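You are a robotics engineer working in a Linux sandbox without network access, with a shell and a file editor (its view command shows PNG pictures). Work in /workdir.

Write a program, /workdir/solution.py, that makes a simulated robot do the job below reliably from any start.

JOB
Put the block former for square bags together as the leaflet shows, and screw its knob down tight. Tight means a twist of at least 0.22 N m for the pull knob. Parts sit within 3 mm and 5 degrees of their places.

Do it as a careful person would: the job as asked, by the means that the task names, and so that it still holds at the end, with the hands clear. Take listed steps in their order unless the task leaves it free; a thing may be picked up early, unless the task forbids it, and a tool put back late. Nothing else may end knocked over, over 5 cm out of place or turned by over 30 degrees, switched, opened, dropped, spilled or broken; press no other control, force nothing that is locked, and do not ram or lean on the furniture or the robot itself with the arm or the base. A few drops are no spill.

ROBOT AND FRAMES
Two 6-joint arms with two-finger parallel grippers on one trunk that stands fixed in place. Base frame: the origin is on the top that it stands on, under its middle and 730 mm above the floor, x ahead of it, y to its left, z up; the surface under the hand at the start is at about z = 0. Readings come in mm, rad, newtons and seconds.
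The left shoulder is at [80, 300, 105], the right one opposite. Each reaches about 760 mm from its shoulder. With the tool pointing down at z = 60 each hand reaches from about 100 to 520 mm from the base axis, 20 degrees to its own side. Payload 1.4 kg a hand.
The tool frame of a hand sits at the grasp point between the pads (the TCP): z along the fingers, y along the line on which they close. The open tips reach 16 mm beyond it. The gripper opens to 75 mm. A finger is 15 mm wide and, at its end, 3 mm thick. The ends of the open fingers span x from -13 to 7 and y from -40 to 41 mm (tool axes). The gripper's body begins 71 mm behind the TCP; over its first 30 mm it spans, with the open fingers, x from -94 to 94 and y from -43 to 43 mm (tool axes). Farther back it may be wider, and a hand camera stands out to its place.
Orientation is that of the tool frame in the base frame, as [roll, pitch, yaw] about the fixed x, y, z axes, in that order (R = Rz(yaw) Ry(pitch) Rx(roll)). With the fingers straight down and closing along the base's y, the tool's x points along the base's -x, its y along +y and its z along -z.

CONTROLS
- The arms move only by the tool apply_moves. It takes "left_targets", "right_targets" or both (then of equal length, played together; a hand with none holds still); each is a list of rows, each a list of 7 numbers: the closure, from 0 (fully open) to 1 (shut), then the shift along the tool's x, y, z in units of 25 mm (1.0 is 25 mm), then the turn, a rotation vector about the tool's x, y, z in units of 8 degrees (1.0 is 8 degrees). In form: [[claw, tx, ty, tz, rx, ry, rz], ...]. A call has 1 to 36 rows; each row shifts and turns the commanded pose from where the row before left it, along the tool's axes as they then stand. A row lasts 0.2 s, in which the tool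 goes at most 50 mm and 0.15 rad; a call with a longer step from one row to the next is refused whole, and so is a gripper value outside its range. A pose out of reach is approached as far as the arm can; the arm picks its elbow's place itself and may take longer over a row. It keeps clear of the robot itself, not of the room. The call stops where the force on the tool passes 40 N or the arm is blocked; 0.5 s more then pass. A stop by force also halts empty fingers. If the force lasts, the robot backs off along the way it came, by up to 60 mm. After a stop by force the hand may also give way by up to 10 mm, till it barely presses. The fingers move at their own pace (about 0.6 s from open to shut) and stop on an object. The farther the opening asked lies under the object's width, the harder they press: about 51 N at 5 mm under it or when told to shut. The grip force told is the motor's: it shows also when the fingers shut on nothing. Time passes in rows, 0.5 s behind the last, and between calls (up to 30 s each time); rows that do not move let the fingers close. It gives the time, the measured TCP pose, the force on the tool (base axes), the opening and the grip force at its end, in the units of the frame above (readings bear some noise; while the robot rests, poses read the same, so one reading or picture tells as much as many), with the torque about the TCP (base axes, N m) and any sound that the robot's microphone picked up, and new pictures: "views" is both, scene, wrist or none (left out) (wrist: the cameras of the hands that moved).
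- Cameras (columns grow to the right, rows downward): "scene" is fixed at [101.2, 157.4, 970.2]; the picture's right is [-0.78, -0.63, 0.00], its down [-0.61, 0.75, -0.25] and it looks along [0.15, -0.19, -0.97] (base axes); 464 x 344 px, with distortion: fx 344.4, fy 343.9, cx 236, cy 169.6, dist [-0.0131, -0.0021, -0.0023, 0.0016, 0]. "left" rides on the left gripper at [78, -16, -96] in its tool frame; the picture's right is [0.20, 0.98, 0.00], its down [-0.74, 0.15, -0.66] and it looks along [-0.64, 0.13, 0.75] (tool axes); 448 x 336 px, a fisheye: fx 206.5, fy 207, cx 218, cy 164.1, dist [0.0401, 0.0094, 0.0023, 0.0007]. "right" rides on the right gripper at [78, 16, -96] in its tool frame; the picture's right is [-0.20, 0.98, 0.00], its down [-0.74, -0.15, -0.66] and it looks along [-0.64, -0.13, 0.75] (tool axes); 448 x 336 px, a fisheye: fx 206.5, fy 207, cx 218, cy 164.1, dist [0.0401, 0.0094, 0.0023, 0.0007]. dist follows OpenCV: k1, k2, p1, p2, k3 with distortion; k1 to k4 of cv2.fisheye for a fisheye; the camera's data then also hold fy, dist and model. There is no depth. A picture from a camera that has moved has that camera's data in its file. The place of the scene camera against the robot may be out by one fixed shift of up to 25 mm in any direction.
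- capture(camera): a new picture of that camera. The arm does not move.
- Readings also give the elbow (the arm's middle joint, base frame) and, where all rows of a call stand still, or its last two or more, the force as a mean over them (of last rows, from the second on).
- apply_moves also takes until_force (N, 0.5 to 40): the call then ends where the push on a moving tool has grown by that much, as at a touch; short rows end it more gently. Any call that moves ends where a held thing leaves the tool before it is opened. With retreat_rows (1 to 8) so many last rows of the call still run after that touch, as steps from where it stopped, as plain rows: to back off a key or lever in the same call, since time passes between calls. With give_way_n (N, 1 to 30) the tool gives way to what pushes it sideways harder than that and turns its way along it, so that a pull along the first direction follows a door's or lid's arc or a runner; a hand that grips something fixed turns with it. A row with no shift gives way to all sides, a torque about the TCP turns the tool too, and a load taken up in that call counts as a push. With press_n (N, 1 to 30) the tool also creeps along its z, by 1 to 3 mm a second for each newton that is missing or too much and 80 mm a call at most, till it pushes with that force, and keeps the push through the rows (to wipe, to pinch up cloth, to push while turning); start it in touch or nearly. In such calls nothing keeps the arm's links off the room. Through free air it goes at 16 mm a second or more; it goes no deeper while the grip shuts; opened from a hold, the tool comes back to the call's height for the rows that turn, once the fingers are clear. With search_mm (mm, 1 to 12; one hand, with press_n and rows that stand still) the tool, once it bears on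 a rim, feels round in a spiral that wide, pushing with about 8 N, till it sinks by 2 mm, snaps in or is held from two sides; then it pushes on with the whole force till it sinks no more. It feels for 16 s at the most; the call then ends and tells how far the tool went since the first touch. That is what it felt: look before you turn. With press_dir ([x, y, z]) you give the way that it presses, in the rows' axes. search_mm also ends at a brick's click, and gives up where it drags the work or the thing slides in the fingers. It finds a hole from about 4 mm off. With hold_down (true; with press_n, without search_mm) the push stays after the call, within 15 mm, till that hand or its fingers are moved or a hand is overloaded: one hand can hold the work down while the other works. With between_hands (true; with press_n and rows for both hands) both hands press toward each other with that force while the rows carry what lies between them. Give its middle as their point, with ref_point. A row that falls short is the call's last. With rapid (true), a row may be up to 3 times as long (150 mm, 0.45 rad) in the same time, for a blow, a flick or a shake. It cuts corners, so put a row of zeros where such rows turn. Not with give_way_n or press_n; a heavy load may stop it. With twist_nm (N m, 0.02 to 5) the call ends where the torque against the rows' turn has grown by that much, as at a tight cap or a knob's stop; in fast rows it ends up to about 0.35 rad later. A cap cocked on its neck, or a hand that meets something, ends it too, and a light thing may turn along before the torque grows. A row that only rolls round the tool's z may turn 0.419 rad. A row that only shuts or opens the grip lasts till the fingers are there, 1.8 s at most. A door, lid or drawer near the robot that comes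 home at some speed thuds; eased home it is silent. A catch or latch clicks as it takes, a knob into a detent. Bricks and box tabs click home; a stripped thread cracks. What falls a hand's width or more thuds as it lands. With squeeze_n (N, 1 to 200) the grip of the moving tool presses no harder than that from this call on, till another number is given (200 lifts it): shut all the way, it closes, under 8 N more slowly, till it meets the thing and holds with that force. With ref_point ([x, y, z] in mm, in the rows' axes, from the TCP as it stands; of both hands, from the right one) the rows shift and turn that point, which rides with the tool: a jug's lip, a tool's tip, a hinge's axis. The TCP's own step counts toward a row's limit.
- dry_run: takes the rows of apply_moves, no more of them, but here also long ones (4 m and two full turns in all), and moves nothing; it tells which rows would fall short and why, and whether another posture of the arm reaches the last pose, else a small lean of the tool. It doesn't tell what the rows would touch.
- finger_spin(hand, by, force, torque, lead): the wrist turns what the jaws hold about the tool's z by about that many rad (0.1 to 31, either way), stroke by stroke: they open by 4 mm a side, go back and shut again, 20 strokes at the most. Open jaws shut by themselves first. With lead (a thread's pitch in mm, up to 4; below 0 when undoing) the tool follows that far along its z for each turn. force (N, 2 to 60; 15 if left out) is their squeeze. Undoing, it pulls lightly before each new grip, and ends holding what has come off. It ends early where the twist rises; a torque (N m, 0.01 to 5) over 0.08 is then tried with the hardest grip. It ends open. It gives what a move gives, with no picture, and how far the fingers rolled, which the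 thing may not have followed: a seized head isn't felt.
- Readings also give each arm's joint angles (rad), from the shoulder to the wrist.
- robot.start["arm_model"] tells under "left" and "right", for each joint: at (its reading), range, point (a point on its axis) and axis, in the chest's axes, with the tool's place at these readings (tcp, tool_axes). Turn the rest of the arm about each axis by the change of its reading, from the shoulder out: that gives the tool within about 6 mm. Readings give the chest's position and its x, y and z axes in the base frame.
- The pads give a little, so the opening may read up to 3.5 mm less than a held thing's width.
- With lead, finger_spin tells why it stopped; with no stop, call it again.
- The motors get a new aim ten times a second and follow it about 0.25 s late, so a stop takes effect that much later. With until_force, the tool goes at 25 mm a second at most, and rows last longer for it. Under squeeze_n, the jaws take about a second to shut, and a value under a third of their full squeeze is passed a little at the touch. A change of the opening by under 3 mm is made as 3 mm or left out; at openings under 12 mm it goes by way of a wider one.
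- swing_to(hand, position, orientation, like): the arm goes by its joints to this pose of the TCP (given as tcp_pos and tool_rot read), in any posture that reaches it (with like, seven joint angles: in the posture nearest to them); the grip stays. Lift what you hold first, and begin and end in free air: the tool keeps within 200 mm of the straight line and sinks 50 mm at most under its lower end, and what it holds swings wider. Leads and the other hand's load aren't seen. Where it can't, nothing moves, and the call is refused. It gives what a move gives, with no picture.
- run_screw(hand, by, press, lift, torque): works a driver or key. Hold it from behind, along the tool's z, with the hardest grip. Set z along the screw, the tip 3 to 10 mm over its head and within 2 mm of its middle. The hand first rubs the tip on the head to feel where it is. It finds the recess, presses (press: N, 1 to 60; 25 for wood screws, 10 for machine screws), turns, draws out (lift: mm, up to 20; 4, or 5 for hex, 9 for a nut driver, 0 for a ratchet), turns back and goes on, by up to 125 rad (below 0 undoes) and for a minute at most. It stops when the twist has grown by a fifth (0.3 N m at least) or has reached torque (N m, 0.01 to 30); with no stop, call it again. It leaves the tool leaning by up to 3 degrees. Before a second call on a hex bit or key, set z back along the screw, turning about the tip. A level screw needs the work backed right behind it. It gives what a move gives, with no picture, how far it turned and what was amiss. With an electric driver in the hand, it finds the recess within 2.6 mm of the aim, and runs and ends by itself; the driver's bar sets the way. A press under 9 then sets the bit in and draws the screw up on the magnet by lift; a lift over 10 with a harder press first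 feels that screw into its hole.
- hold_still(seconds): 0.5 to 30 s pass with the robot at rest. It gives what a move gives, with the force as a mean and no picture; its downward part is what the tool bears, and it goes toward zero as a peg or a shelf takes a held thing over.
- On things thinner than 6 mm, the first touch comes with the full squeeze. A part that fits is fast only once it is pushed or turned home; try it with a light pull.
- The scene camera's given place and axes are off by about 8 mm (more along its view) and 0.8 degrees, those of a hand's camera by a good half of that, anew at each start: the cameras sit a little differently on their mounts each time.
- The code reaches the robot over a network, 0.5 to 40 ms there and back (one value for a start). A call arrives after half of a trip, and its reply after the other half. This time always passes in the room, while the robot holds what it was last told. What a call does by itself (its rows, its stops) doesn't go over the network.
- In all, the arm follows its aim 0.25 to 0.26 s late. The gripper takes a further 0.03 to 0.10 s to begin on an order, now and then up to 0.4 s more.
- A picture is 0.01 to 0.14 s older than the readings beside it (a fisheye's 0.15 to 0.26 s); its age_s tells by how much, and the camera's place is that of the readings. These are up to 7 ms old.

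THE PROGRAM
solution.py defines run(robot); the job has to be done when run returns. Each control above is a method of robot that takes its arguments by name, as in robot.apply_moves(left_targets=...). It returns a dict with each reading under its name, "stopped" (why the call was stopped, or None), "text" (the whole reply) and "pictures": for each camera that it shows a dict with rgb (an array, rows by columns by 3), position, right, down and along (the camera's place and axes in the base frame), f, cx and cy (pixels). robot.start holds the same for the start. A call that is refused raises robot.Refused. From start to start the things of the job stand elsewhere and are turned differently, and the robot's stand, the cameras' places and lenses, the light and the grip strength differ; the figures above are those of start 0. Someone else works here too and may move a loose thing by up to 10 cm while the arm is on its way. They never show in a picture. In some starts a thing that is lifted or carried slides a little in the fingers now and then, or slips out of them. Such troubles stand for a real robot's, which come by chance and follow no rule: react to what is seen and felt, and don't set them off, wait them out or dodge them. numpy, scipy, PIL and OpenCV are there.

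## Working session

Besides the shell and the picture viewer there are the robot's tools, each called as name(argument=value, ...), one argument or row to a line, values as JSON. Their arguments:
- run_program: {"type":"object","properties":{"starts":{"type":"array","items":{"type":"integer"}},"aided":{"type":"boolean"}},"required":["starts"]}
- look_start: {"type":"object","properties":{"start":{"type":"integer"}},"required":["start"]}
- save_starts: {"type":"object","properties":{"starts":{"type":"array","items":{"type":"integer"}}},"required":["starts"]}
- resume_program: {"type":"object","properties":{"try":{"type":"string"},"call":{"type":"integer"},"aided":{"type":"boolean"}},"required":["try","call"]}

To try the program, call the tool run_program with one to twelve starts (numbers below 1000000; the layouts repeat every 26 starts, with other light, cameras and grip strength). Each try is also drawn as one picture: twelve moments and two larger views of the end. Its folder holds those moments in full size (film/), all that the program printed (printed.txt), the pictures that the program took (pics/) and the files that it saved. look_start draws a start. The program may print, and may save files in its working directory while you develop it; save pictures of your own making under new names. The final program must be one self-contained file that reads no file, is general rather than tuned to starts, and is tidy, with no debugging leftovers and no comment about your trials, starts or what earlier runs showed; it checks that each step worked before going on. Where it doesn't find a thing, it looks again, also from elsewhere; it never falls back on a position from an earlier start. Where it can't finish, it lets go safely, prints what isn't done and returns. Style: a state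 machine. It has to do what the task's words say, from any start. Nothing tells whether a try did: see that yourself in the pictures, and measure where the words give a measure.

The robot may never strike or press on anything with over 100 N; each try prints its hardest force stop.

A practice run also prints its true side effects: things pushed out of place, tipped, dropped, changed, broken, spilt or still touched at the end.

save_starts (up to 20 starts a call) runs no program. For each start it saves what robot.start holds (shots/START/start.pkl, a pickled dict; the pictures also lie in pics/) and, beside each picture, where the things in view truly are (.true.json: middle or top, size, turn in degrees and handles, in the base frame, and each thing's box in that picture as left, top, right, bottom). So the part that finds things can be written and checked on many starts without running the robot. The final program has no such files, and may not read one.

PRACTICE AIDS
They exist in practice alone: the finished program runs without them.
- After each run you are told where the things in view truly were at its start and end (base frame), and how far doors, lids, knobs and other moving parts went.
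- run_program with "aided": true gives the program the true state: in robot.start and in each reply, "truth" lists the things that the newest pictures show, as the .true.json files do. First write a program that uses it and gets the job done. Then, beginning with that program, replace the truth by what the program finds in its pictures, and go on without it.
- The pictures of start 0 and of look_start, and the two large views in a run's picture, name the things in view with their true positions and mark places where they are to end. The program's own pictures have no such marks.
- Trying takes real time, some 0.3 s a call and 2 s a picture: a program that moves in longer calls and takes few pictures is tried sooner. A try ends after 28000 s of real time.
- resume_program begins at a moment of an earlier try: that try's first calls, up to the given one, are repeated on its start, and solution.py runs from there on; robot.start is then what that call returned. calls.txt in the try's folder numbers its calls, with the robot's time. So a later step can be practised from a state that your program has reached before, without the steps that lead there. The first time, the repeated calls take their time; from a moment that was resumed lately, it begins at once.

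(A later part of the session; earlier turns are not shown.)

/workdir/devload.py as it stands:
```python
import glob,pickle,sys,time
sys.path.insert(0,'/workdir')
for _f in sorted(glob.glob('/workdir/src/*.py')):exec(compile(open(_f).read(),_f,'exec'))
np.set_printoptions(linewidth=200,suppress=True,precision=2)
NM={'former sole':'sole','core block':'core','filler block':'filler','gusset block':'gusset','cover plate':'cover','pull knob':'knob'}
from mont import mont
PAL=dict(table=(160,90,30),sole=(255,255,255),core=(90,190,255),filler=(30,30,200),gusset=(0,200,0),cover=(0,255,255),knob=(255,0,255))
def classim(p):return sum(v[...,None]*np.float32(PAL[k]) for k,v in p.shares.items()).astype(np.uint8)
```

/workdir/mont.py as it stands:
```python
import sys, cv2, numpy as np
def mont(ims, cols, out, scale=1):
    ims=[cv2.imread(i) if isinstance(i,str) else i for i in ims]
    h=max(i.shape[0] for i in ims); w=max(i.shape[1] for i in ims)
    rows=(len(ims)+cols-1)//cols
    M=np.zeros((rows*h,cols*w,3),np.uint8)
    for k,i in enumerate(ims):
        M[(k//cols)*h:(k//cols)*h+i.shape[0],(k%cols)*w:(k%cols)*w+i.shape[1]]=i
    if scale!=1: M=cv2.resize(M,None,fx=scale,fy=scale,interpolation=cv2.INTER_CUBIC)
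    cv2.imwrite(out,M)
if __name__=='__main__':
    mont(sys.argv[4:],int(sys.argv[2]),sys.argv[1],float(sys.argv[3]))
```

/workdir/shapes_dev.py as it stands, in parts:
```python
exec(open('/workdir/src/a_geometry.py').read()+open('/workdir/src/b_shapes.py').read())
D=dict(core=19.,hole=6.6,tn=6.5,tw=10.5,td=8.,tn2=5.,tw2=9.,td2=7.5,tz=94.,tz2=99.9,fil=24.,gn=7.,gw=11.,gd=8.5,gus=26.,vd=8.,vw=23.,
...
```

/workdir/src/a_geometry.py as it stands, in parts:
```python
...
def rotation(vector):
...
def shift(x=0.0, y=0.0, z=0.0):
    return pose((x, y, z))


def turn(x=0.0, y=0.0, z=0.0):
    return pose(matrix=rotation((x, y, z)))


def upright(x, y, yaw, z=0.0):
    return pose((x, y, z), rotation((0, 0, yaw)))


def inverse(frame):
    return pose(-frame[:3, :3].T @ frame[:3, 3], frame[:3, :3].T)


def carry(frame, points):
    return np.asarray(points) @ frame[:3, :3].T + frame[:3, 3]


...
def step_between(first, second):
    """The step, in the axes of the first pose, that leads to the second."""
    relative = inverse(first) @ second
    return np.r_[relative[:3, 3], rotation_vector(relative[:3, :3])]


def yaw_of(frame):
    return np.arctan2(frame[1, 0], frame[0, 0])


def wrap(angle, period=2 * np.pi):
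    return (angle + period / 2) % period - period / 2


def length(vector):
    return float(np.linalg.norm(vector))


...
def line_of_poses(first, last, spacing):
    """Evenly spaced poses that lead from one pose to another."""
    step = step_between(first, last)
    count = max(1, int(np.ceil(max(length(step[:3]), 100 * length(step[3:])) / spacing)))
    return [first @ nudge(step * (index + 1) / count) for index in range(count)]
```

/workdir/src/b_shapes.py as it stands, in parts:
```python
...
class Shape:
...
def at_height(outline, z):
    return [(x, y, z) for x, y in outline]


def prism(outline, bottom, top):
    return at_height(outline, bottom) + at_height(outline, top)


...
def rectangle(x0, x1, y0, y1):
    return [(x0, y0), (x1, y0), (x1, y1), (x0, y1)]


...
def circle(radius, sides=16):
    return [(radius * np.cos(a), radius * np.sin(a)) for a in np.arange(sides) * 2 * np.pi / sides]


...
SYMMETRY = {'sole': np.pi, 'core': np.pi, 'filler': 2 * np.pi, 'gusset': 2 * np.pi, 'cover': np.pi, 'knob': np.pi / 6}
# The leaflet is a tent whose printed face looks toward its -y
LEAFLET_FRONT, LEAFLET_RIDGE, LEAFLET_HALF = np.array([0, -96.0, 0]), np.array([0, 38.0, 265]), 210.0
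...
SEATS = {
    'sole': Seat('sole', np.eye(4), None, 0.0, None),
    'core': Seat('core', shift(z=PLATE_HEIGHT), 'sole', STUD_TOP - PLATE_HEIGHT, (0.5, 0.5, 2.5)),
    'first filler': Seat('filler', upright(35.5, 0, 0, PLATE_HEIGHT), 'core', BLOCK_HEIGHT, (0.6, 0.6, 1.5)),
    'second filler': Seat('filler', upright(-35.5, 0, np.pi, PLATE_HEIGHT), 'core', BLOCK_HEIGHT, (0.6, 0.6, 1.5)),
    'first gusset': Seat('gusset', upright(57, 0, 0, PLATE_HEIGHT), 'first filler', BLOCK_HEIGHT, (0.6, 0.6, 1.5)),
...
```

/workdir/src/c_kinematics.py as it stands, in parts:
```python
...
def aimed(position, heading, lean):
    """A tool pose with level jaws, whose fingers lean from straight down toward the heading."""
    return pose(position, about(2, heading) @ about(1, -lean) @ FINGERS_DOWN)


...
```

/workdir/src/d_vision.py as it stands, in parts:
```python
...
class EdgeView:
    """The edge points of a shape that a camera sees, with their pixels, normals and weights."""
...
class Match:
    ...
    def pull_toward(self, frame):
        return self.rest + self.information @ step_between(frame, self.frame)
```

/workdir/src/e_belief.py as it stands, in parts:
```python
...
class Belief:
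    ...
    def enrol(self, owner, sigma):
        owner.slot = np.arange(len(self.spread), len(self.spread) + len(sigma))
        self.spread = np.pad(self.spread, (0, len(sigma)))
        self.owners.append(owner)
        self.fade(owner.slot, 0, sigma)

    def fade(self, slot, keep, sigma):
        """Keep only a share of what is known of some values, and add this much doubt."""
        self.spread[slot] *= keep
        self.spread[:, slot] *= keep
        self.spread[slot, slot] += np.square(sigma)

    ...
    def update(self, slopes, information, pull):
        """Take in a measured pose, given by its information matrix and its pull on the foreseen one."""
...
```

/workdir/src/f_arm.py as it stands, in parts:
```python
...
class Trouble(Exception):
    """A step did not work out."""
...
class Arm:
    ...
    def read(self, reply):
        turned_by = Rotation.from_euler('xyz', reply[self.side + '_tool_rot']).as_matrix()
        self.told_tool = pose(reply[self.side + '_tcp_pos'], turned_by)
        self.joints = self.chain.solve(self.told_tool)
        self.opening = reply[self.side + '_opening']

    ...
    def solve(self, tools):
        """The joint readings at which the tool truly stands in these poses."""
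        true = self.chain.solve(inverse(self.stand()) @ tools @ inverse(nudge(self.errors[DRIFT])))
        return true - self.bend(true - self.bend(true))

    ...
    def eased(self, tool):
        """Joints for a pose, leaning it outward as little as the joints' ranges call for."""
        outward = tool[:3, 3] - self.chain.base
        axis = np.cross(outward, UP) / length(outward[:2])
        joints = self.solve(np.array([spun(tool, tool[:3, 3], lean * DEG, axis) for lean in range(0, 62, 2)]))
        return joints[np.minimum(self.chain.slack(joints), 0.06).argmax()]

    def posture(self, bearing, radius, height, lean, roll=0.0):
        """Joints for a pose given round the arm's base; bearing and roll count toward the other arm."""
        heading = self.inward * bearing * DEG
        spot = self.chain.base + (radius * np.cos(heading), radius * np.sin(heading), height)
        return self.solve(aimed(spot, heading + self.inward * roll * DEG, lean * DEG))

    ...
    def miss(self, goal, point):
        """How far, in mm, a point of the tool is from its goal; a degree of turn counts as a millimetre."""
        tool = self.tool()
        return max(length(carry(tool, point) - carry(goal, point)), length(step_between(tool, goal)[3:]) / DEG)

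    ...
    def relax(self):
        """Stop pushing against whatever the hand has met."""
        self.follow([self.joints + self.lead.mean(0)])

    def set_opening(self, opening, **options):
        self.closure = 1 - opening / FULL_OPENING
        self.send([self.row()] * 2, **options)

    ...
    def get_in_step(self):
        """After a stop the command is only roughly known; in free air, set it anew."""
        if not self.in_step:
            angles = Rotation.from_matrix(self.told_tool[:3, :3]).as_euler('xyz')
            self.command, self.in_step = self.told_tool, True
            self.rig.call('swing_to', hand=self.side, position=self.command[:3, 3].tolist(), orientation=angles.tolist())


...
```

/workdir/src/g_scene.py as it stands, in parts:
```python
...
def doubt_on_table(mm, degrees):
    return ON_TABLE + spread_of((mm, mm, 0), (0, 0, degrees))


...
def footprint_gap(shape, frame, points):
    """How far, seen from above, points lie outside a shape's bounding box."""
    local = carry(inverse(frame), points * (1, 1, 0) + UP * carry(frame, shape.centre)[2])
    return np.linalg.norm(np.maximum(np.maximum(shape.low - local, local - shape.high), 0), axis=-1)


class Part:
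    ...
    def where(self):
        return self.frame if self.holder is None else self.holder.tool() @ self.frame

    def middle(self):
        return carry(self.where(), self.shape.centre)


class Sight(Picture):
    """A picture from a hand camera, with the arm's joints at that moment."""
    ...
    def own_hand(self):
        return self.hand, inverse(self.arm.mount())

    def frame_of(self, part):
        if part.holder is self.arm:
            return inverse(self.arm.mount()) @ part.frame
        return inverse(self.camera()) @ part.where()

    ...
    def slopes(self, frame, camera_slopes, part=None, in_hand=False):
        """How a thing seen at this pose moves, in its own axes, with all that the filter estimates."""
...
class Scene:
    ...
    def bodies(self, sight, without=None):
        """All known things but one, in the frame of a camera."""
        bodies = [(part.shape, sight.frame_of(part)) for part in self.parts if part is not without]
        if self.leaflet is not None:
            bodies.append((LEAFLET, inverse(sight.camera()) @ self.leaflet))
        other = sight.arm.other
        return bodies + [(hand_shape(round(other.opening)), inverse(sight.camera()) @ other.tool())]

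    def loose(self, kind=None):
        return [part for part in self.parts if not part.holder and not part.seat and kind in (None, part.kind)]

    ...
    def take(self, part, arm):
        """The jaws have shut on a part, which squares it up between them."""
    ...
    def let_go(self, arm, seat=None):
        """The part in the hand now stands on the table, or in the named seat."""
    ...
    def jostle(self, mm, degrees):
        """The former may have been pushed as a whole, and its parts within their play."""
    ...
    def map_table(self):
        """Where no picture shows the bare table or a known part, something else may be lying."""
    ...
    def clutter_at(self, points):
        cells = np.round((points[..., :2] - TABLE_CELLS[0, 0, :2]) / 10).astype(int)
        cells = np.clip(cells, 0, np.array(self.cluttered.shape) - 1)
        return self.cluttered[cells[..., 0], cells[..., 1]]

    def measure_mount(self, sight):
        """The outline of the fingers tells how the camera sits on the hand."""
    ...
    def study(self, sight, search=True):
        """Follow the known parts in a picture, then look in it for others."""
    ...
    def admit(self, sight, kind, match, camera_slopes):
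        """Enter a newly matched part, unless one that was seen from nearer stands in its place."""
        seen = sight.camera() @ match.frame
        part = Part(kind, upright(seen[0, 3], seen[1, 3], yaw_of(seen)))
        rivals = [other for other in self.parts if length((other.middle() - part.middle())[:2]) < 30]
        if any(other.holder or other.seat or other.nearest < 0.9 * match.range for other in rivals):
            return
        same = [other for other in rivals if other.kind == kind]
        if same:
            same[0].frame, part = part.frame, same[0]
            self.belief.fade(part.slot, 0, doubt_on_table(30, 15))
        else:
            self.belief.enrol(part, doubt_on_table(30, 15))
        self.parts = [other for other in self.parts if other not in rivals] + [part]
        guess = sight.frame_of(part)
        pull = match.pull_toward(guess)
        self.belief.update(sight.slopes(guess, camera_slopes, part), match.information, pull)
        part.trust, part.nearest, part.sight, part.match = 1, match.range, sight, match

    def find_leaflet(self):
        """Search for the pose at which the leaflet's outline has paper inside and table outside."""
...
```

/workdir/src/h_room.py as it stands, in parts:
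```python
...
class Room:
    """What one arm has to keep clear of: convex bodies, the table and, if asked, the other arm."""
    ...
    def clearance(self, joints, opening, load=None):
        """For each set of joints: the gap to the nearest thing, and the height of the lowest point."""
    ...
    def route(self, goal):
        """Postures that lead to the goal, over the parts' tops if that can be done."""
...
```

```bash
cd /workdir && cat > src/i_planner.py <<'E'
# ----------------------------------------------------------------------------
# Choosing grasps, the place to build, and places to set a part down in between
# ----------------------------------------------------------------------------
Grasp = collections.namedtuple('Grasp', 'tool width opening cost for_seat')
Move = collections.namedtuple('Move', 'part arm grasp seat spot')
RELAY_COST, BUILDING_GAP, LIFT = 10.0, 42.0, 15.0
FORMER = Shape([prism(rectangle(-HALF_LENGTH, HALF_LENGTH, -HALF_WIDTH, HALF_WIDTH), 0, STUD_TOP)])


def low_tips(lean, cant):
    """The height of the grasp point at which the open fingers' tips just clear the table."""
    return 2.0 + 16.4 * np.cos(lean * DEG) + 5.8 * abs(np.sin(lean * DEG)) + 33 * abs(np.sin(cant * DEG))


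@functools.lru_cache(maxsize=None)
def grasps_for(kind):
    """Ways to hold an upright part, in its own frame; those that its symmetry repeats are left out."""
    options, shape = [], SHAPES[kind]
    if kind in ('core', 'filler', 'gusset'):
        outward = {'core': (0,), 'filler': (-2, 2), 'gusset': (2.5, 5)}[kind]
        for (heading, x), lean in itertools.product(zip((0, 180), outward), (-15, 0, 12, 24, 29, 35, 45, 55, 65)):
            options.append(((x, 0, 87), heading, lean, 0, 2 * HALF_WIDTH, abs(lean - 27) / 15, 20 < lean < 50))
        for heading, lean in itertools.product((90, -90)[:len(outward)], (35, 45, 55, 65)):
            y = -21 * np.sign(heading) if kind == 'gusset' else 0
            options.append(((0, y, 84), heading, lean, 0, shape.high[0] - shape.low[0], 3 + lean / 15, False))
    elif kind == 'sole':
        for heading, lean in itertools.product((0, 90), (-15, 0, 12, 25, 37, 50)):
            options.append(((0, 0, 80), heading, lean, 0, 12.0, abs(lean - 20) / 20, True))
    elif kind == 'cover':
        for lean, x, cant in itertools.product((-15, 0, 10, 16, 22, 29, 36), (0, -40, 40), (0, -6, 6)):
            options.append(((x, 0, low_tips(lean, cant)), 0, lean, cant, 2 * HALF_WIDTH,
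                            abs(lean - 18) / 12 + abs(x) / 20 + abs(cant), lean > 5 and x == cant == 0))
    else:
        for lean in (-20, 0, 14, 22, 30, 38):
            options.append(((0, 0, 25), 15, lean, 0, 37.0, abs(lean - 18) / 12, 10 < lean < 35))
    return [Grasp(aimed(spot, heading * DEG, lean * DEG) @ turn(x=cant * DEG), width, min(width + spare, FULL_OPENING),
                  cost + extra, for_seat)
            for spot, heading, lean, cant, width, cost, for_seat in options for spare, extra in ((26, 0), (13, 3))]


def alike(kind):
    """The turns of a part that leave it as it is."""
    return np.array([turn(z=yaw) for yaw in np.arange(0, 6.28, SYMMETRY[kind])])


def grasp_costs(room, kind, frames, grasps, rise=LIFT):
    """How awkward it is to hold a part (inf: it cannot be done): by pose, turn of symmetry and grasp."""
    arm = room.arm
    frames = np.reshape(frames, (-1, 1, 4, 4)) @ alike(kind)
    tools = frames[:, :, None] @ np.array([grasp.tool for grasp in grasps])
    slack = np.minimum(arm.slack(tools), arm.slack(shift(z=rise) @ tools))
    openings, gaps = np.array([grasp.opening for grasp in grasps]), np.zeros(slack.shape)
    for opening in set(openings):
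        able = (slack > 0.04) & (openings == opening)
        if able.any():
            visited = np.concatenate([tools[able], shift(z=rise) @ tools[able], tools[able] @ shift(z=-40)])
            gaps[able] = room.clearance(np.nan_to_num(arm.solve(visited)), opening)[:, 0].reshape(3, -1).min(0)
    awkward = 25 * np.maximum(0.2 - slack, 0) + 0.5 * np.maximum(12 - gaps, 0)
    return np.where(gaps > 2.5, [grasp.cost for grasp in grasps] + awkward, np.inf)


class Planner:
    def __init__(self, scene):
        self.scene, self.arms = scene, scene.rig.arms
        self.site, self.shunned = None, collections.Counter()

    def rooms(self, without=None, empty=False, built=False):
        """The room of each arm, with or without the loose parts and the finished former."""
        parts = [part for part in self.scene.parts if part is not without and not part.holder and not empty]
        extra = [FORMER.boxes[0] @ inverse(self.site)] if built else []
        return [Room(self.scene, arm, parts, extra, with_other=False) for arm in self.arms]

    def pick_costs(self, part, rooms=None):
        """The cost of taking a part where it stands: by arm and grasp."""
        grasps = grasps_for(part.kind)
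        return np.array([grasp_costs(room, part.kind, part.frame, grasps)[0].min(0)
                         + [3 * self.shunned[part, room.arm, id(grasp)] for grasp in grasps]
                         for room in rooms or self.rooms(part)])

    @staticmethod
    def seat_costs(name, sites, rooms):
        """The cost of bringing a part into its seat: by site, arm and grasp."""
        seat, sites = SEATS[name], np.reshape(sites, (-1, 4, 4))
        grasps = grasps_for(seat.kind)
        usable = np.array([index for index, grasp in enumerate(grasps) if grasp.for_seat][::2])
        costs = np.full((len(sites), 2, len(grasps)), np.inf)
        for side, room in enumerate(rooms):
            found = grasp_costs(room, seat.kind, sites @ seat.place, [grasps[index] for index in usable], seat.slide + 12)
            costs[:, side, usable] = costs[:, side, usable + 1] = found.min(1)
        return costs

    @staticmethod
    def pairing(picks, seats):
        """The ways to share out parts among seats, and the cost of each way by site."""
        ways = list(itertools.permutations(range(len(picks)), len(seats)))
        totals = [sum(np.minimum((picks[index] + seat).min((1, 2)), seat.min((1, 2)) + RELAY_COST)
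                      for index, seat in zip(way, seats)) for way in ways]
        return ways, np.array(totals)

    @staticmethod
    def site_gaps(sites, part):
        """How far a part stays from the former at each site."""
        outline = carry(part.frame, part.shape.points[::6])
        return np.array([footprint_gap(FORMER, site, outline).min() for site in sites])

    def choose_site(self):
        """Where to build: both hands can work there, and few parts have to be set down on the way."""
        sites = np.array([upright(x, y, yaw * DEG) for x in range(150, 380, 25) for y in range(-100, 101, 25)
                          for yaw in range(45, 136, 15)
                          if all(230 < length((x, y, 0) - arm.chain.base) < 430 for arm in self.arms)])
        rooms = self.rooms(empty=True)
        outlines = FORMER.skeleton @ sites[:, :3, :3].transpose(0, 2, 1) + sites[:, None, :3, 3]
        gaps = rooms[0].gaps(outlines + 50 * UP, 0).min(1)
        sites, totals = sites[gaps > 45], 0.1 * np.maximum(110 - gaps[gaps > 45], 0)
        for kind in SHAPES:
            parts = self.scene.loose(kind)
            seats = [self.seat_costs(name, sites, rooms) for name in self.free_seats(kind)]
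            picks = [self.pick_costs(part, rooms) for part in parts]
            totals += self.pairing(picks, seats[:len(parts)])[1].min(0) if parts else seats[0].min((1, 2))
            for part in parts if kind != 'sole' else ():
                gaps = self.site_gaps(sites, part)
                totals += RELAY_COST * (gaps < BUILDING_GAP + 6) + 0.05 * np.maximum(80 - gaps, 0)
        if not np.isfinite(totals).any():
            raise Trouble('there is no room to build the former')
        self.site = sites[totals.argmin()]

    def in_the_way(self):
        """Loose parts that stand too near the site, or that the finished former would shut in."""
        rooms = self.rooms(empty=True, built=True)
        gaps = [(part, self.site_gaps([self.site], part)[0]) for part in self.scene.loose() if part.kind != 'sole']
        return [part for part, gap in gaps
                if gap < BUILDING_GAP or gap < 160 and np.isinf(self.pick_costs(part, rooms).min())]

    def free_spots(self, part, room):
        """Upright poses on the bare table, away from the site and from other things."""
        spots = np.array([(x, y, 0.0) for x in range(110, 520, 40) for y in range(-460, 461, 40)])
        size = length(part.shape.high[:2])
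        gaps = np.minimum(room.gaps(spots + 8 * UP, size), footprint_gap(FORMER, self.site, spots) - size - BUILDING_GAP + 15)
        around = spots[:, None] + np.array(at_height(circle(size + 10, 8), 0))
        spots = spots[(gaps > 28) & ~self.scene.clutter_at(around).any(1)]
        return np.array([upright(x, y, yaw) for x, y, _ in spots for yaw in np.arange(0, SYMMETRY[part.kind] - 0.01, 30 * DEG)])

    def relay(self, part, picks, seats):
        """A move to a free spot from which the part can go into its seat, or at least toward the middle."""
        rooms, grasps = self.rooms(part, built=True), grasps_for(part.kind)
        frames = self.free_spots(part, rooms[0])
        if not (len(frames) and np.isfinite(picks).any() and np.isfinite(seats).any()):
            return None

        def through(costs):
            choices = [(side, index) for side in (0, 1) for index in np.argsort(costs[side])[:6]
                       if np.isfinite(costs[side, index])]
            return choices, np.array([grasp_costs(rooms[side], part.kind, frames, [grasps[index]]).min((1, 2))
                                      + costs[side, index] for side, index in choices])

        (choices, first), (_, second) = through(picks), through(seats)
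        travel = cdist(frames[:, :2, 3], [part.frame[:2, 3], self.site[:2, 3]]) @ (1 / 300, 1 / 100)
        totals = first + np.minimum(second.min(0), seats.min() + 3 * RELAY_COST) + travel
        choice, spot = np.unravel_index(totals.argmin(), totals.shape)
        side, index = choices[choice]
        return Move(part, self.arms[side], grasps[index], None, frames[spot]) if np.isfinite(totals.min()) else None

    def free_seats(self, kind):
        return [name for name, seat in SEATS.items() if seat.kind == kind and name not in self.scene.seated]

    def move_aside(self, part):
        seats = [self.seat_costs(name, self.site, self.rooms(empty=True))[0] for name in self.free_seats(part.kind)]
        return self.relay(part, self.pick_costs(part), np.min(seats, 0)) if seats else None

    def next_move(self, kind):
        """The best move toward seating a part of this kind."""
        for part in self.in_the_way():
            move = self.move_aside(part)
            if move:
                return move
        parts, names = self.scene.loose(kind), self.free_seats(kind)
        picks = [self.pick_costs(part) for part in parts]
        seats = [self.seat_costs(name, self.site, self.rooms(parts[0] if kind == 'sole' else None)) for name in names]
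        ways, totals = self.pairing(picks, seats[:len(parts)])
        pairs = [(picks[index] + seat[0], parts[index], picks[index], seat[0], name)
                 for index, seat, name in zip(ways[totals.argmin()], seats, names)]
        for costs, part, pick, seat, name in sorted(pairs, key=lambda pair: pair[0].min()):
            if costs.min() < seat.min() + 1.5 * RELAY_COST:
                side, index = np.unravel_index(costs.argmin(), costs.shape)
                return Move(part, self.arms[side], grasps_for(kind)[index], name, None)
            move = self.relay(part, pick, seat)
            if move:
                return move
        for neighbour in sorted(self.scene.loose(), key=lambda other: length(other.middle() - parts[0].middle()))[1:3]:
            move = self.move_aside(neighbour)
            if move:
                return move
        raise Trouble(f'the {kind} cannot be taken')
E
time OMP_NUM_THREADS=1 python tmp/plan.py 11 18 25 19
```

```text
11 site [200.  50.] 105 (1.8s) | sol:ll25 c0 | cor:ll24 c4 | fil:ll29 c0 | fil:rl29 c3 | gus:ll29 c0 | gus:rl29 c2 | cov:ll16 c0 | RELAY kno:ll20 c3 | kno:ll14 c0 3s
18 site [225. -75.] 120 (1.8s) | sol:ll25 c0 | cor:ll29 c0 | fil:ll29 c0 | fil:ll29 c0 | gus:ll29 c0 | gus:ll29 c0 | cov:ll16 c0 | RELAY kno:ll0 c2 | kno:rl14 c0 3s
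19 site [225. -75.] 120 (1.5s) | sol:ll25 c0 | cor:ll29 c0 | fil:ll29 c0 | fil:ll29 c2 | gus:ll29 c0 | RELAY gus:ll65 c3 | gus:ll29 c4 | cov:ll29 c1 | kno:ll22 c0 2s
25 site [325. -25.] 135 (1.8s) | RELAY cov:ll16 c0 | sol:ll25 c0 | RELAY cor:rl65 c3 | cor:ll29 c0 | fil:ll29 c0 | fil:ll29 c0 | gus:ll29 c3 | RELAY gus:ll45 c1 | gus:ll24 c1 | cov:ll16 c0 | kno:ll22 c0 4s
real	0m8.093s
user	0m13.880s
sys	0m0.228s
```

```bash
cd /workdir && python - <<'E'
s=open('src/i_planner.py').read()
s=s.replace("""            visited = np.concatenate([tools[able], shift(z=rise) @ tools[able], tools[able] @ shift(z=-40)])
            gaps[able] = room.clearance(np.nan_to_num(arm.solve(visited)), opening)[:, 0].reshape(3, -1).min(0)
""","""            visited = [shift(z=rise) @ tools[able]] + [tools[able] @ shift(z=-back) for back in (0, NEAR, HOVER)]
            joints = np.nan_to_num(arm.solve(np.concatenate(visited)))
            gaps[able] = room.clearance(joints, opening)[:, 0].reshape(len(visited), -1).min(0)
""")
s=s.replace("RELAY_COST, BUILDING_GAP, LIFT = 10.0, 42.0, 15.0\n","RELAY_COST, BUILDING_GAP = 10.0, 42.0\nLIFT, NEAR, HOVER = 15.0, 38.0, 75.0\n")
s=s.replace('''def alike(kind):
    """The turns of a part that leave it as it is."""
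    return np.array([turn(z=yaw) for yaw in np.arange(0, 6.28, SYMMETRY[kind])])


''','')
open('src/i_planner.py','w').write(s)
s=open('src/b_shapes.py').read()
s=s.replace('''# The leaflet is a tent''','''

def alike(kind):
    """The turns of a part that leave it as it is."""
    return np.array([turn(z=yaw) for yaw in np.arange(0, 6.28, SYMMETRY[kind])])


def most_like(kind, frame, model):
    """Of the poses that a part's symmetry makes equal, the one turned most like the model."""
    return max(frame @ alike(kind), key=lambda option: (option[:3, :3] * model[:3, :3]).sum())


# The leaflet is a tent''')
open('src/b_shapes.py','w').write(s)
s=open('src/g_scene.py').read()
s=s.replace("same[0].frame, part = part.frame, same[0]","same[0].frame, part = most_like(kind, part.frame, same[0].frame), same[0]")
s=s.replace("""        guess = sight.frame_of(part)
        pull = match.pull_toward(guess)
""","""        guess = sight.frame_of(part)
        pull = match.pull_toward(guess)
""")
s=s.replace("""        same = [other for other in rivals if other.kind == kind]
        if same:
            same[0].frame, part = most_like(kind, part.frame, same[0].frame), same[0]
            self.belief.fade(part.slot, 0, doubt_on_table(30, 15))
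        else:
            self.belief.enrol(part, doubt_on_table(30, 15))
        self.parts = [other for other in self.parts if other not in rivals] + [part]
        guess = sight.frame_of(part)
        pull = match.pull_toward(guess)
        self.belief.update(sight.slopes(guess, camera_slopes, part), match.information, pull)
""","""        same = [other for other in rivals if other.kind == kind]
        before = same[0].frame if same else part.frame
        if same:
            same[0].frame, part = part.frame, same[0]
            self.belief.fade(part.slot, 0, doubt_on_table(30, 15))
        else:
            self.belief.enrol(part, doubt_on_table(30, 15))
        self.parts = [other for other in self.parts if other not in rivals] + [part]
        guess = sight.frame_of(part)
        self.belief.update(sight.slopes(guess, camera_slopes, part), match.information, match.pull_toward(guess))
        part.frame = most_like(kind, part.frame, before)
""")
open('src/g_scene.py','w').write(s)
E
cat > src/j_job.py <<'E'
# ----------------------------------------------------------------------------
# The job, as a state machine: each state does one thing, checks it and names the next
# ----------------------------------------------------------------------------
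# Postures (bearing, radius, height, lean, roll) from which the hand cameras look over the table
HIGH_VIEWS = [(-35, 230, 335, 42), (5, 230, 335, 42), (45, 230, 335, 42)]
LOW_VIEWS = [(35, 230, 280, 30), (60, 190, 190, 10, 30), (10, 200, 205, 14), (-10, 230, 280, 30),
             (-35, 200, 205, 14), (-20, 200, 190, 15, 80)]
PARKED = HIGH_VIEWS[0]
GAP = 8.0
MOST_TROUBLES = 25


class Job:
    def __init__(self, robot):
        self.rig = Rig(robot)
        self.scene = Scene(self.rig)
        self.planner = Planner(self.scene)
        self.move, self.arm, self.part = None, None, None
        self.troubles = self.misses = 0

    def run(self):
        state = self.survey
        while state:
            try:
                state = state()
            except Trouble as trouble:
                print(f'{state.__name__}: {trouble}')
                self.troubles += 1
                state = self.recover if self.troubles <= MOST_TROUBLES else None

    # Moving about
    def travel(self, arm, goal):
        arm.get_in_step()
        path = Room(self.scene, arm).route(goal)
        path[-1] = goal + np.where(goal > ([arm.joints] + path)[-2], arm.lead[1], arm.lead[0])
        arm.follow([joints for joints in path for _ in range(2)], pace=24.0 if arm.load else 30.0)

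    def park(self, arm):
        goal = arm.posture(*PARKED)
        if np.abs(goal - arm.joints).max() > 0.15:
            self.travel(arm, goal)

    def rise(self, arm):
        """Straight up from where the hand starts, before anything is known of the room."""
        tool = arm.tool()
        heights = np.linspace(15, PARKED[2] - tool[2, 3], 9)
        arm.follow([arm.eased(shift(z=height) @ tool) for height in heights] + [arm.posture(*PARKED)])

    def back_off(self, arm):
        tool = arm.tool()
        arm.follow([arm.eased(tool @ shift(z=-back)) + arm.lead.mean(0) for back in (NEAR / 2, NEAR, HOVER)], pace=16.0)

    def best_turn(self, frame, rise=LIFT):
        """Of the poses that the part's symmetry makes equal, the one that suits the chosen grasp."""
        room = Room(self.scene, self.arm, [part for part in self.scene.parts if part is not self.part], with_other=False)
        costs = grasp_costs(room, self.part.kind, frame, [self.move.grasp], rise).ravel()
        return (frame @ alike(self.part.kind))[costs.argmin()], np.isfinite(costs.min())

    # Finding the parts
    def survey(self):
        scene = self.scene
        scene.sights = [Sight(arm, self.rig.robot.start['pictures'][arm.side]) for arm in self.rig.arms]
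        for arm in self.rig.arms:
            self.rise(arm)
        for arm in self.rig.arms:
            sights = []
            for view in HIGH_VIEWS:
                arm.follow([arm.posture(*view)])
                sights.append(Sight(arm, arm.picture()))
            arm.follow([arm.posture(*PARKED)])
            if not any(scene.measure_mount(sight) for sight in sights[1:] + sights[:1]):
                print(f'the {arm.side} camera could not be checked against the fingers')
            scene.sights += sights
        scene.find_leaflet()
        for sight in scene.sights:
            scene.study(sight)
        scene.find_leaflet()
        scene.map_table()
        self.look_around(LOW_VIEWS)
        self.planner.choose_site()
        return self.plan

    def look_around(self, views):
        for arm in self.rig.arms:
            self.park(arm.other)
            for view in views:
                goal = arm.posture(*view)
                if arm.chain.slack(goal) > 0.02 and Room(self.scene, arm).clearance(goal[None], arm.opening)[0, 0] > 12:
                    self.travel(arm, goal)
                    self.scene.sights.append(self.scene.look(arm, search=True))
        self.scene.map_table()
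        self.scene.sights = []

    def plan(self):
        wanted = [seat.kind for name, seat in SEATS.items() if name not in self.scene.seated]
        if not wanted:
            return self.finish
        if not self.scene.loose(wanted[0]):
            return self.seek
        self.move = self.planner.next_move(wanted[0])
        self.arm, self.part, self.misses = self.move.arm, self.move.part, 0
        print(f'the {self.arm.side} hand takes the {self.part.kind} to ' + ('its seat' if self.move.seat else 'a free spot'))
        return self.approach

    def seek(self):
        self.look_around(HIGH_VIEWS + LOW_VIEWS)
        raise Trouble('a part had to be looked for')

    # Taking a part
    def approach(self):
        arm, part, grasp = self.arm, self.part, self.move.grasp
        self.park(arm.other)
        arm.set_opening(grasp.opening)
        part.frame = planned = self.best_turn(part.frame)[0]
        self.travel(arm, arm.eased(planned @ grasp.tool @ shift(z=-HOVER)))
        part.nearest = np.inf
        sight = self.scene.look(arm, search=True)
        if part not in self.scene.parts:
            return self.plan
        if part.sight is not sight:
            self.planner.shunned[part, arm, id(grasp)] += 1
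            raise Trouble(f'the {part.kind} is not seen where it should be')
        moved = step_between(planned, part.frame)
        as_planned = length(moved[:3]) < 20 and length(moved[3:]) < 18 * DEG and self.best_turn(part.frame)[1]
        return self.grasp if as_planned else self.plan

    def grasp(self):
        arm, part, grasp = self.arm, self.part, self.move.grasp
        self.planner.shunned[part, arm, id(grasp)] += 0.5
        near = arm.eased(part.frame @ grasp.tool @ shift(z=-NEAR))
        arm.settle(arm.tool(near), 2.0)
        if self.scene.look(arm) is not part.sight:
            raise Trouble(f'the {part.kind} is no longer seen')
        goal = part.frame @ grasp.tool
        if not arm.creep(line_of_poses(arm.tool(), goal, 8.0) + [goal] * 2, give=7.0):
            raise Trouble(f'the hand met something on its way to the {part.kind}')
        arm.set_opening(0.0)
        if not -5.0 < arm.opening - grasp.width < 4.0:
            raise Trouble(f'the jaws did not shut on the {part.kind} as they should')
        self.scene.take(part, arm)
        tool = arm.tool()
        arm.follow([arm.eased(shift(z=height) @ tool) + arm.lead.mean(0) for height in (12, 28)], pace=10.0)
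        self.check_load()
        return self.bring if self.move.seat not in (None, 'sole') else self.set_down

    def check_load(self):
        if self.scene.look(self.arm) is not self.part.sight:
            raise Trouble(f'the {self.part.kind} is not seen in the hand')

    # Setting a part down on the table
    def set_down(self):
        arm, part = self.arm, self.part
        spot = self.best_turn(self.planner.site if self.move.seat else self.move.spot)[0]
        self.travel(arm, arm.eased(shift(z=28) @ spot @ inverse(part.frame)))
        self.check_load()
        goal = spot @ inverse(part.frame)
        arm.settle(arm.tool(arm.eased(shift(z=12) @ goal)), 1.5)
        arm.creep(line_of_poses(shift(z=12) @ goal, shift(z=-3) @ goal, 4.0))
        return self.release

    def release(self):
        arm, part, name = self.arm, self.part, self.move.seat
        arm.relax()
        arm.set_opening(self.move.grasp.opening)
        self.scene.let_go(arm, name)
        if name:
            part.frame = most_like(part.kind, part.frame, self.planner.site @ SEATS[name].place)
            self.scene.jostle(3.0, 2.0)
        self.back_off(arm)
        if self.scene.look(arm) is not part.sight:
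            raise Trouble(f'the {part.kind} is not seen where it was put')
        if name:
            self.planner.site = self.scene.seated['sole'].frame
        return self.plan

    # Fitting a part into its seat
    def seat_frame(self):
        seat = SEATS[self.move.seat]
        return self.scene.seated[seat.anchor].frame @ inverse(SEATS[seat.anchor].place) @ seat.place @ self.seat_turn

    def over_seat(self, height, along=0.0, aside=0.0):
        """The tool pose that holds the part this far from its seat."""
        return self.seat_frame() @ shift(along, aside, height) @ inverse(self.part.frame)

    def bring(self):
        arm, seat = self.arm, SEATS[self.move.seat]
        self.seat_turn = np.eye(4)
        frame = self.seat_frame()
        self.seat_turn = inverse(frame) @ self.best_turn(frame, seat.slide + 12)[0]
        room = Room(self.scene, arm)

        def ease(aside):
            joints = arm.solve(self.over_seat(seat.slide + GAP, aside=aside))
            return min(arm.chain.slack(joints), 0.15) + min(room.clearance(joints[None], arm.opening, self.part)[0, 0], 15) / 100

        aside = max((60.0, -60.0), key=ease)
        self.scene.jostle(1.5, 1.0)
        for height in (seat.slide + 30, seat.slide + GAP + 2):
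            self.travel(arm, arm.eased(self.over_seat(height, aside=aside)))
            self.check_load()
        return self.align

    def align(self):
        arm, seat = self.arm, SEATS[self.move.seat]
        outward = 1.3 * (seat.kind in ('filler', 'gusset'))
        for _ in range(6):
            arm.settle(self.over_seat(seat.slide + GAP, outward), 0.6, self.part.frame[:3, 3])
            self.check_load()
            if arm.miss(self.over_seat(seat.slide + GAP, outward), self.part.frame[:3, 3]) < 1.0:
                break
        return self.insert

    def insert(self):
        arm, seat, foot = self.arm, SEATS[self.move.seat], self.part.frame[:3, 3]
        outward = 1.3 * (seat.kind in ('filler', 'gusset'))
        heights = np.r_[np.arange(seat.slide + GAP - 2.5, seat.slide - 16, -2.5), np.arange(seat.slide - 20, 8, -6.0)]
        heights = np.r_[heights[heights > 5], np.arange(4, -10, -2.5)]
        arm.creep([self.over_seat(height, outward * np.interp(seat.slide - height, (8, 40), (1, -0.5))) for height in heights],
                  foot, give=5.0)
        left = self.part.where()[2, 3] - seat.place[2, 3]
        print(f'the {seat.kind} stopped {left:.1f} mm over its seat')
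        if seat.kind == 'knob':
            return None
        if left > seat.slide - 14:
            self.misses += 1
            arm.follow([arm.solve(self.over_seat(seat.slide + GAP + 4)) + arm.lead.mean(0)], pace=8.0)
            self.scene.jostle(3.0, 2.0)
            if self.misses > 3:
                raise Trouble(f'the {seat.kind} does not go in')
            return self.bring
        return self.release

    def recover(self):
        return None

    def finish(self):
        return None


def run(robot):
    Job(robot).run()
E
cat > devhooks.py <<'E'
import os,builtins
_T0=time.time();_LAY=pickle.load(open('/workdir/tmp/layouts.pkl','rb'))
DEV=dict(n=0,truth=None,t=0,calls=0,save=True,verbose=True)
def say(*a):print('[%d t%.0f]'%(DEV['calls'],DEV['t']),*a,flush=True)
_call=Rig.call
def call(self,control,**k):
    r=_call(self,control,**k);DEV['calls']+=1;DEV['t']=r['t'];DEV['last']=r
    if r.get('pictures') and r.get('truth') is not None:DEV['truth']=r['truth']
    if r['stopped'] or r.get('sound') or r.get('sounds') or 'heard' in r['text'] or 'sound' in r['text']:say('REPLY',control,r['stopped'],[l for l in r['text'].split('\n') if 'sound' in l or 'heard' in l or 'stop' in l])
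    return r
Rig.call=call
_follow=Scene.follow;_locate=Sight.locate
def locate(self,*a,**k):
    m=_locate(self,*a,**k);DEV['m']=m;return m
Sight.locate=locate
def follow(self,sight,part,cs):
    DEV['m']=None;_follow(self,sight,part,cs);m=DEV['m']
    if m is not None and (part.holder or part.seat or m.range<260):DEV.setdefault('log',[]).append('%s%s%s s%.2f c%.2f u%.0f'%(part.kind[:3],'*' if part.holder else '=' if part.seat else '','' if part.sight is sight else ' FAIL',m.support,m.colour,m.surprise))
Scene.follow=follow
_look=Scene.look;_pic=Arm.picture
def picture(self):
    p=_pic(self);DEV['pic']=p;return p
Arm.picture=picture
def draw(scene,s,rgb):
    im=cv2.resize(np.ascontiguousarray(rgb[...,::-1]),None,fx=2,fy=2,interpolation=cv2.INTER_CUBIC)
    im=np.clip(im*min(2.5,140/max(np.median(im),1)),0,255).astype(np.uint8)
    for p in scene.parts:
        v=EdgeView(s,p.shape,s.frame_of(p),scene.bodies(s,p)+[s.own_hand()])
        for x in v.pixels:cv2.circle(im,tuple(int(round((c*2+.5)*4)) for c in x),4,(0,255,0) if p.sight is s else (0,0,255),-1,cv2.LINE_AA,2)
    return im
def look(self,arm,search=False):
    DEV['log']=[];s=_look(self,arm,search);DEV['n']+=1
    if DEV['save']:cv2.imwrite('dbg_%03d.jpg'%DEV['n'],draw(self,s,DEV['pic']['rgb']),[cv2.IMWRITE_JPEG_QUALITY,85])
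    extra=''
    if arm.load is not None and DEV['truth'] and JOB.move.seat not in(None,'sole'):
        an=self.seated[SEATS[JOB.move.seat].anchor]
        def tr(p):
            c=[t for t in DEV['truth'] if NM.get(t['name'])==p.kind]
            return min(c,key=lambda t:length(p.middle()-t['centre'])) if c else None
        a,b=tr(an),tr(arm.load)
        if a and b and length((arm.load.middle()-an.middle())[:2])<130:
            Rm=an.frame[:3,:3].T;dy=a['yaw']*DEG-yaw_of(an.frame);Rt=Rm@rotation((0,0,-wrap(dy,SYMMETRY[an.kind])))
            extra='est %s yaw %.1f | true %s yaw %.0f tilt %s'%((Rm@(arm.load.middle()-an.middle())).round(1),wrap(yaw_of(arm.load.where())-yaw_of(an.frame),np.pi)/DEG,(Rt@(np.array(b['centre'])-a['centre'])).round(1),(b['yaw']-a['yaw']+90)%180-90,b['tilt'])
    if DEV['verbose']:say('look',DEV['n'],arm.side[0],', '.join(DEV['log']),extra)
    return s
Scene.look=look
_settle=Arm.settle
def settle(self,goal,tol,point=np.zeros(3)):
    c=DEV['calls'];_settle(self,goal,tol,point)
    if DEV['verbose']:say('  settle %d calls miss %.1f'%(DEV['calls']-c,self.miss(goal,point)),(self.lead*1e3).round().astype(int).tolist())
Arm.settle=settle
_creep=Arm.creep;_glide=Arm.glide
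def glide(self,goal,*a,**k):
    _glide(self,goal,*a,**k);p=DEV.get('point',np.zeros(3));DEV.setdefault('gl',[]).append((carry(self.tool(),p)-carry(self.tool(goal),p)).round(1).tolist())
Arm.glide=glide
def creep(self,poses,point=np.zeros(3),give=4.0):
    DEV['gl']=[];DEV['point']=point;r=_creep(self,poses,point,give)
    if DEV['verbose']:say('  creep',r,len(poses),' '.join('%g,%g,%g'%tuple(g) for g in DEV['gl']))
    return r
Arm.creep=creep
def run(robot):
    global JOB
    JOB=Job(robot);JOB.run();say('real %.0f s'%(time.time()-_T0))
E
cat > solution.py <<'E'
exec(open('/workdir/devload.py').read())
exec(open('/workdir/devhooks.py').read())
E
python -c "exec(open('solution.py').read())"
```

```text
(no output)
```

run_program(
  starts=[0],
  aided=true,
)

```text
start 0: the program ran to its end; ended at 140 s after 86 calls; force stops 0; side effects: bf core is still touched; picture: runs/013_start0/film.png
truly, at the start (base frame, mm): former sole middle [186.0, -58.0, 63.0], turned -83.0 degrees; core block middle [280.0, -177.0, 50.0], turned 150.0 degrees; filler block middle [274.0, 230.0, 50.0], turned 112.0 degrees; gusset block middle [350.0, 202.0, 50.0], turned -175.0 degrees; filler block middle [291.0, -5.0, 50.0], turned 29.0 degrees; gusset block middle [366.0, -283.0, 50.0], turned -76.0 degrees; cover plate middle [475.0, -171.0, 6.0], turned -176.0 degrees; pull knob middle [493.0, 184.0, 18.0], turned 100.0 degrees; banded white bag stack middle [660.0, 510.0, 19.0], turned 2.0 degrees; leaflet middle [661.0, -37.0, 133.0], turned -89.0 degrees
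truly, at the end (base frame, mm): former sole middle [169.0, -1.0, 63.0], turned -91.0 degrees; core block middle [228.0, -3.0, 205.0], turned 89.0 degrees; filler block middle [274.0, 230.0, 50.0], turned 112.0 degrees; gusset block middle [350.0, 202.0, 50.0], turned -175.0 degrees; filler block middle [291.0, -5.0, 50.0], turned 29.0 degrees; gusset block middle [366.0, -283.0, 50.0], turned -76.0 degrees; cover plate middle [475.0, -171.0, 6.0], turned -176.0 degrees; pull knob middle [493.0, 184.0, 18.0], turned 100.0 degrees
[18 t40] look 1 l  
[20 t45] look 2 l  
[22 t50] look 3 l  
[24 t54] look 4 l  
[26 t58] look 5 l  
[29 t65] look 6 r  
[31 t69] look 7 r  
[33 t72] look 8 r  
[35 t76] look 9 r  
the left hand takes the sole to its seat
[39 t88] look 10 l sol s0.76 c0.95 u2, fil s0.74 c0.93 u2 
[40 t91]   settle 1 calls miss 0.7 [[-6, -12, -11, -9, -13, -10], [5, 14, 6, 14, 11, 10]]
[41 t92] look 11 l sol s0.73 c0.96 u3, fil s0.71 c0.94 u0 
[48 t97]   creep True 7 1.1,-0.5,1 -1.2,-1.3,1.2 0.9,0.3,0.3 -0.2,-0.6,0.8 0.1,-0.2,0.5 0.6,-0.4,-1.7 -0.1,1,-1.5
[51 t100] look 12 l sol* s0.74 c0.96 u1, fil s0.66 c0.94 u7 
[53 t103] look 13 l sol* s0.74 c0.97 u0, fil s0.77 c0.92 u4 
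[59 t108]   settle 6 calls miss 1.8 [[-7, -31, -27, -28, -18, -10], [-2, -2, -1, 9, 2, 8]]
[63 t111]   creep True 4 -1.3,0.6,-0.9 0.1,0.6,-0 -0.2,0.5,0.9 0.1,-1.7,3.9
[67 t116] look 14 l sol= s0.80 c0.96 u1, fil s0.71 c0.89 u0 
the left hand takes the core to its seat
[70 t121] look 15 l cor s0.71 c0.88 u13, fil s0.83 c0.97 u2 
[73 t125]   settle 3 calls miss 1.8 [[-5, -31, -37, -13, -16, -12], [-1, 30, -3, 28, 11, 9]]
[74 t126] look 16 l cor s0.71 c0.87 u16, fil s0.79 c0.96 u2 
[81 t132]   creep True 7 -0.7,-2.5,-0.9 0.6,-0.9,-0.8 -0.3,-0.8,-0.8 -1.3,-1.6,1.9 1.9,0.5,-0.1 0.5,0.8,1.6 0.2,1.3,-7.6
[84 t135] look 17 l cor* s0.73 c0.87 u2, fil s0.69 c0.93 u1 
[86 t140] look 18 l cor* FAIL s0.45 c0.72 u2, sol= s0.82 c0.89 u0 est [  2.5 -60.  148.2] yaw 0.2 | true [ -1. -59. 142.] yaw 0 tilt 3
bring: the core is not seen in the hand
[86 t140] real 132 s
```

```bash
cd /workdir/runs/013_start0 && python ../../mont.py ../../tmp/a.png 2 0.8 dbg_014.jpg dbg_016.jpg dbg_017.jpg dbg_018.jpg
```

```text
(no output)
```

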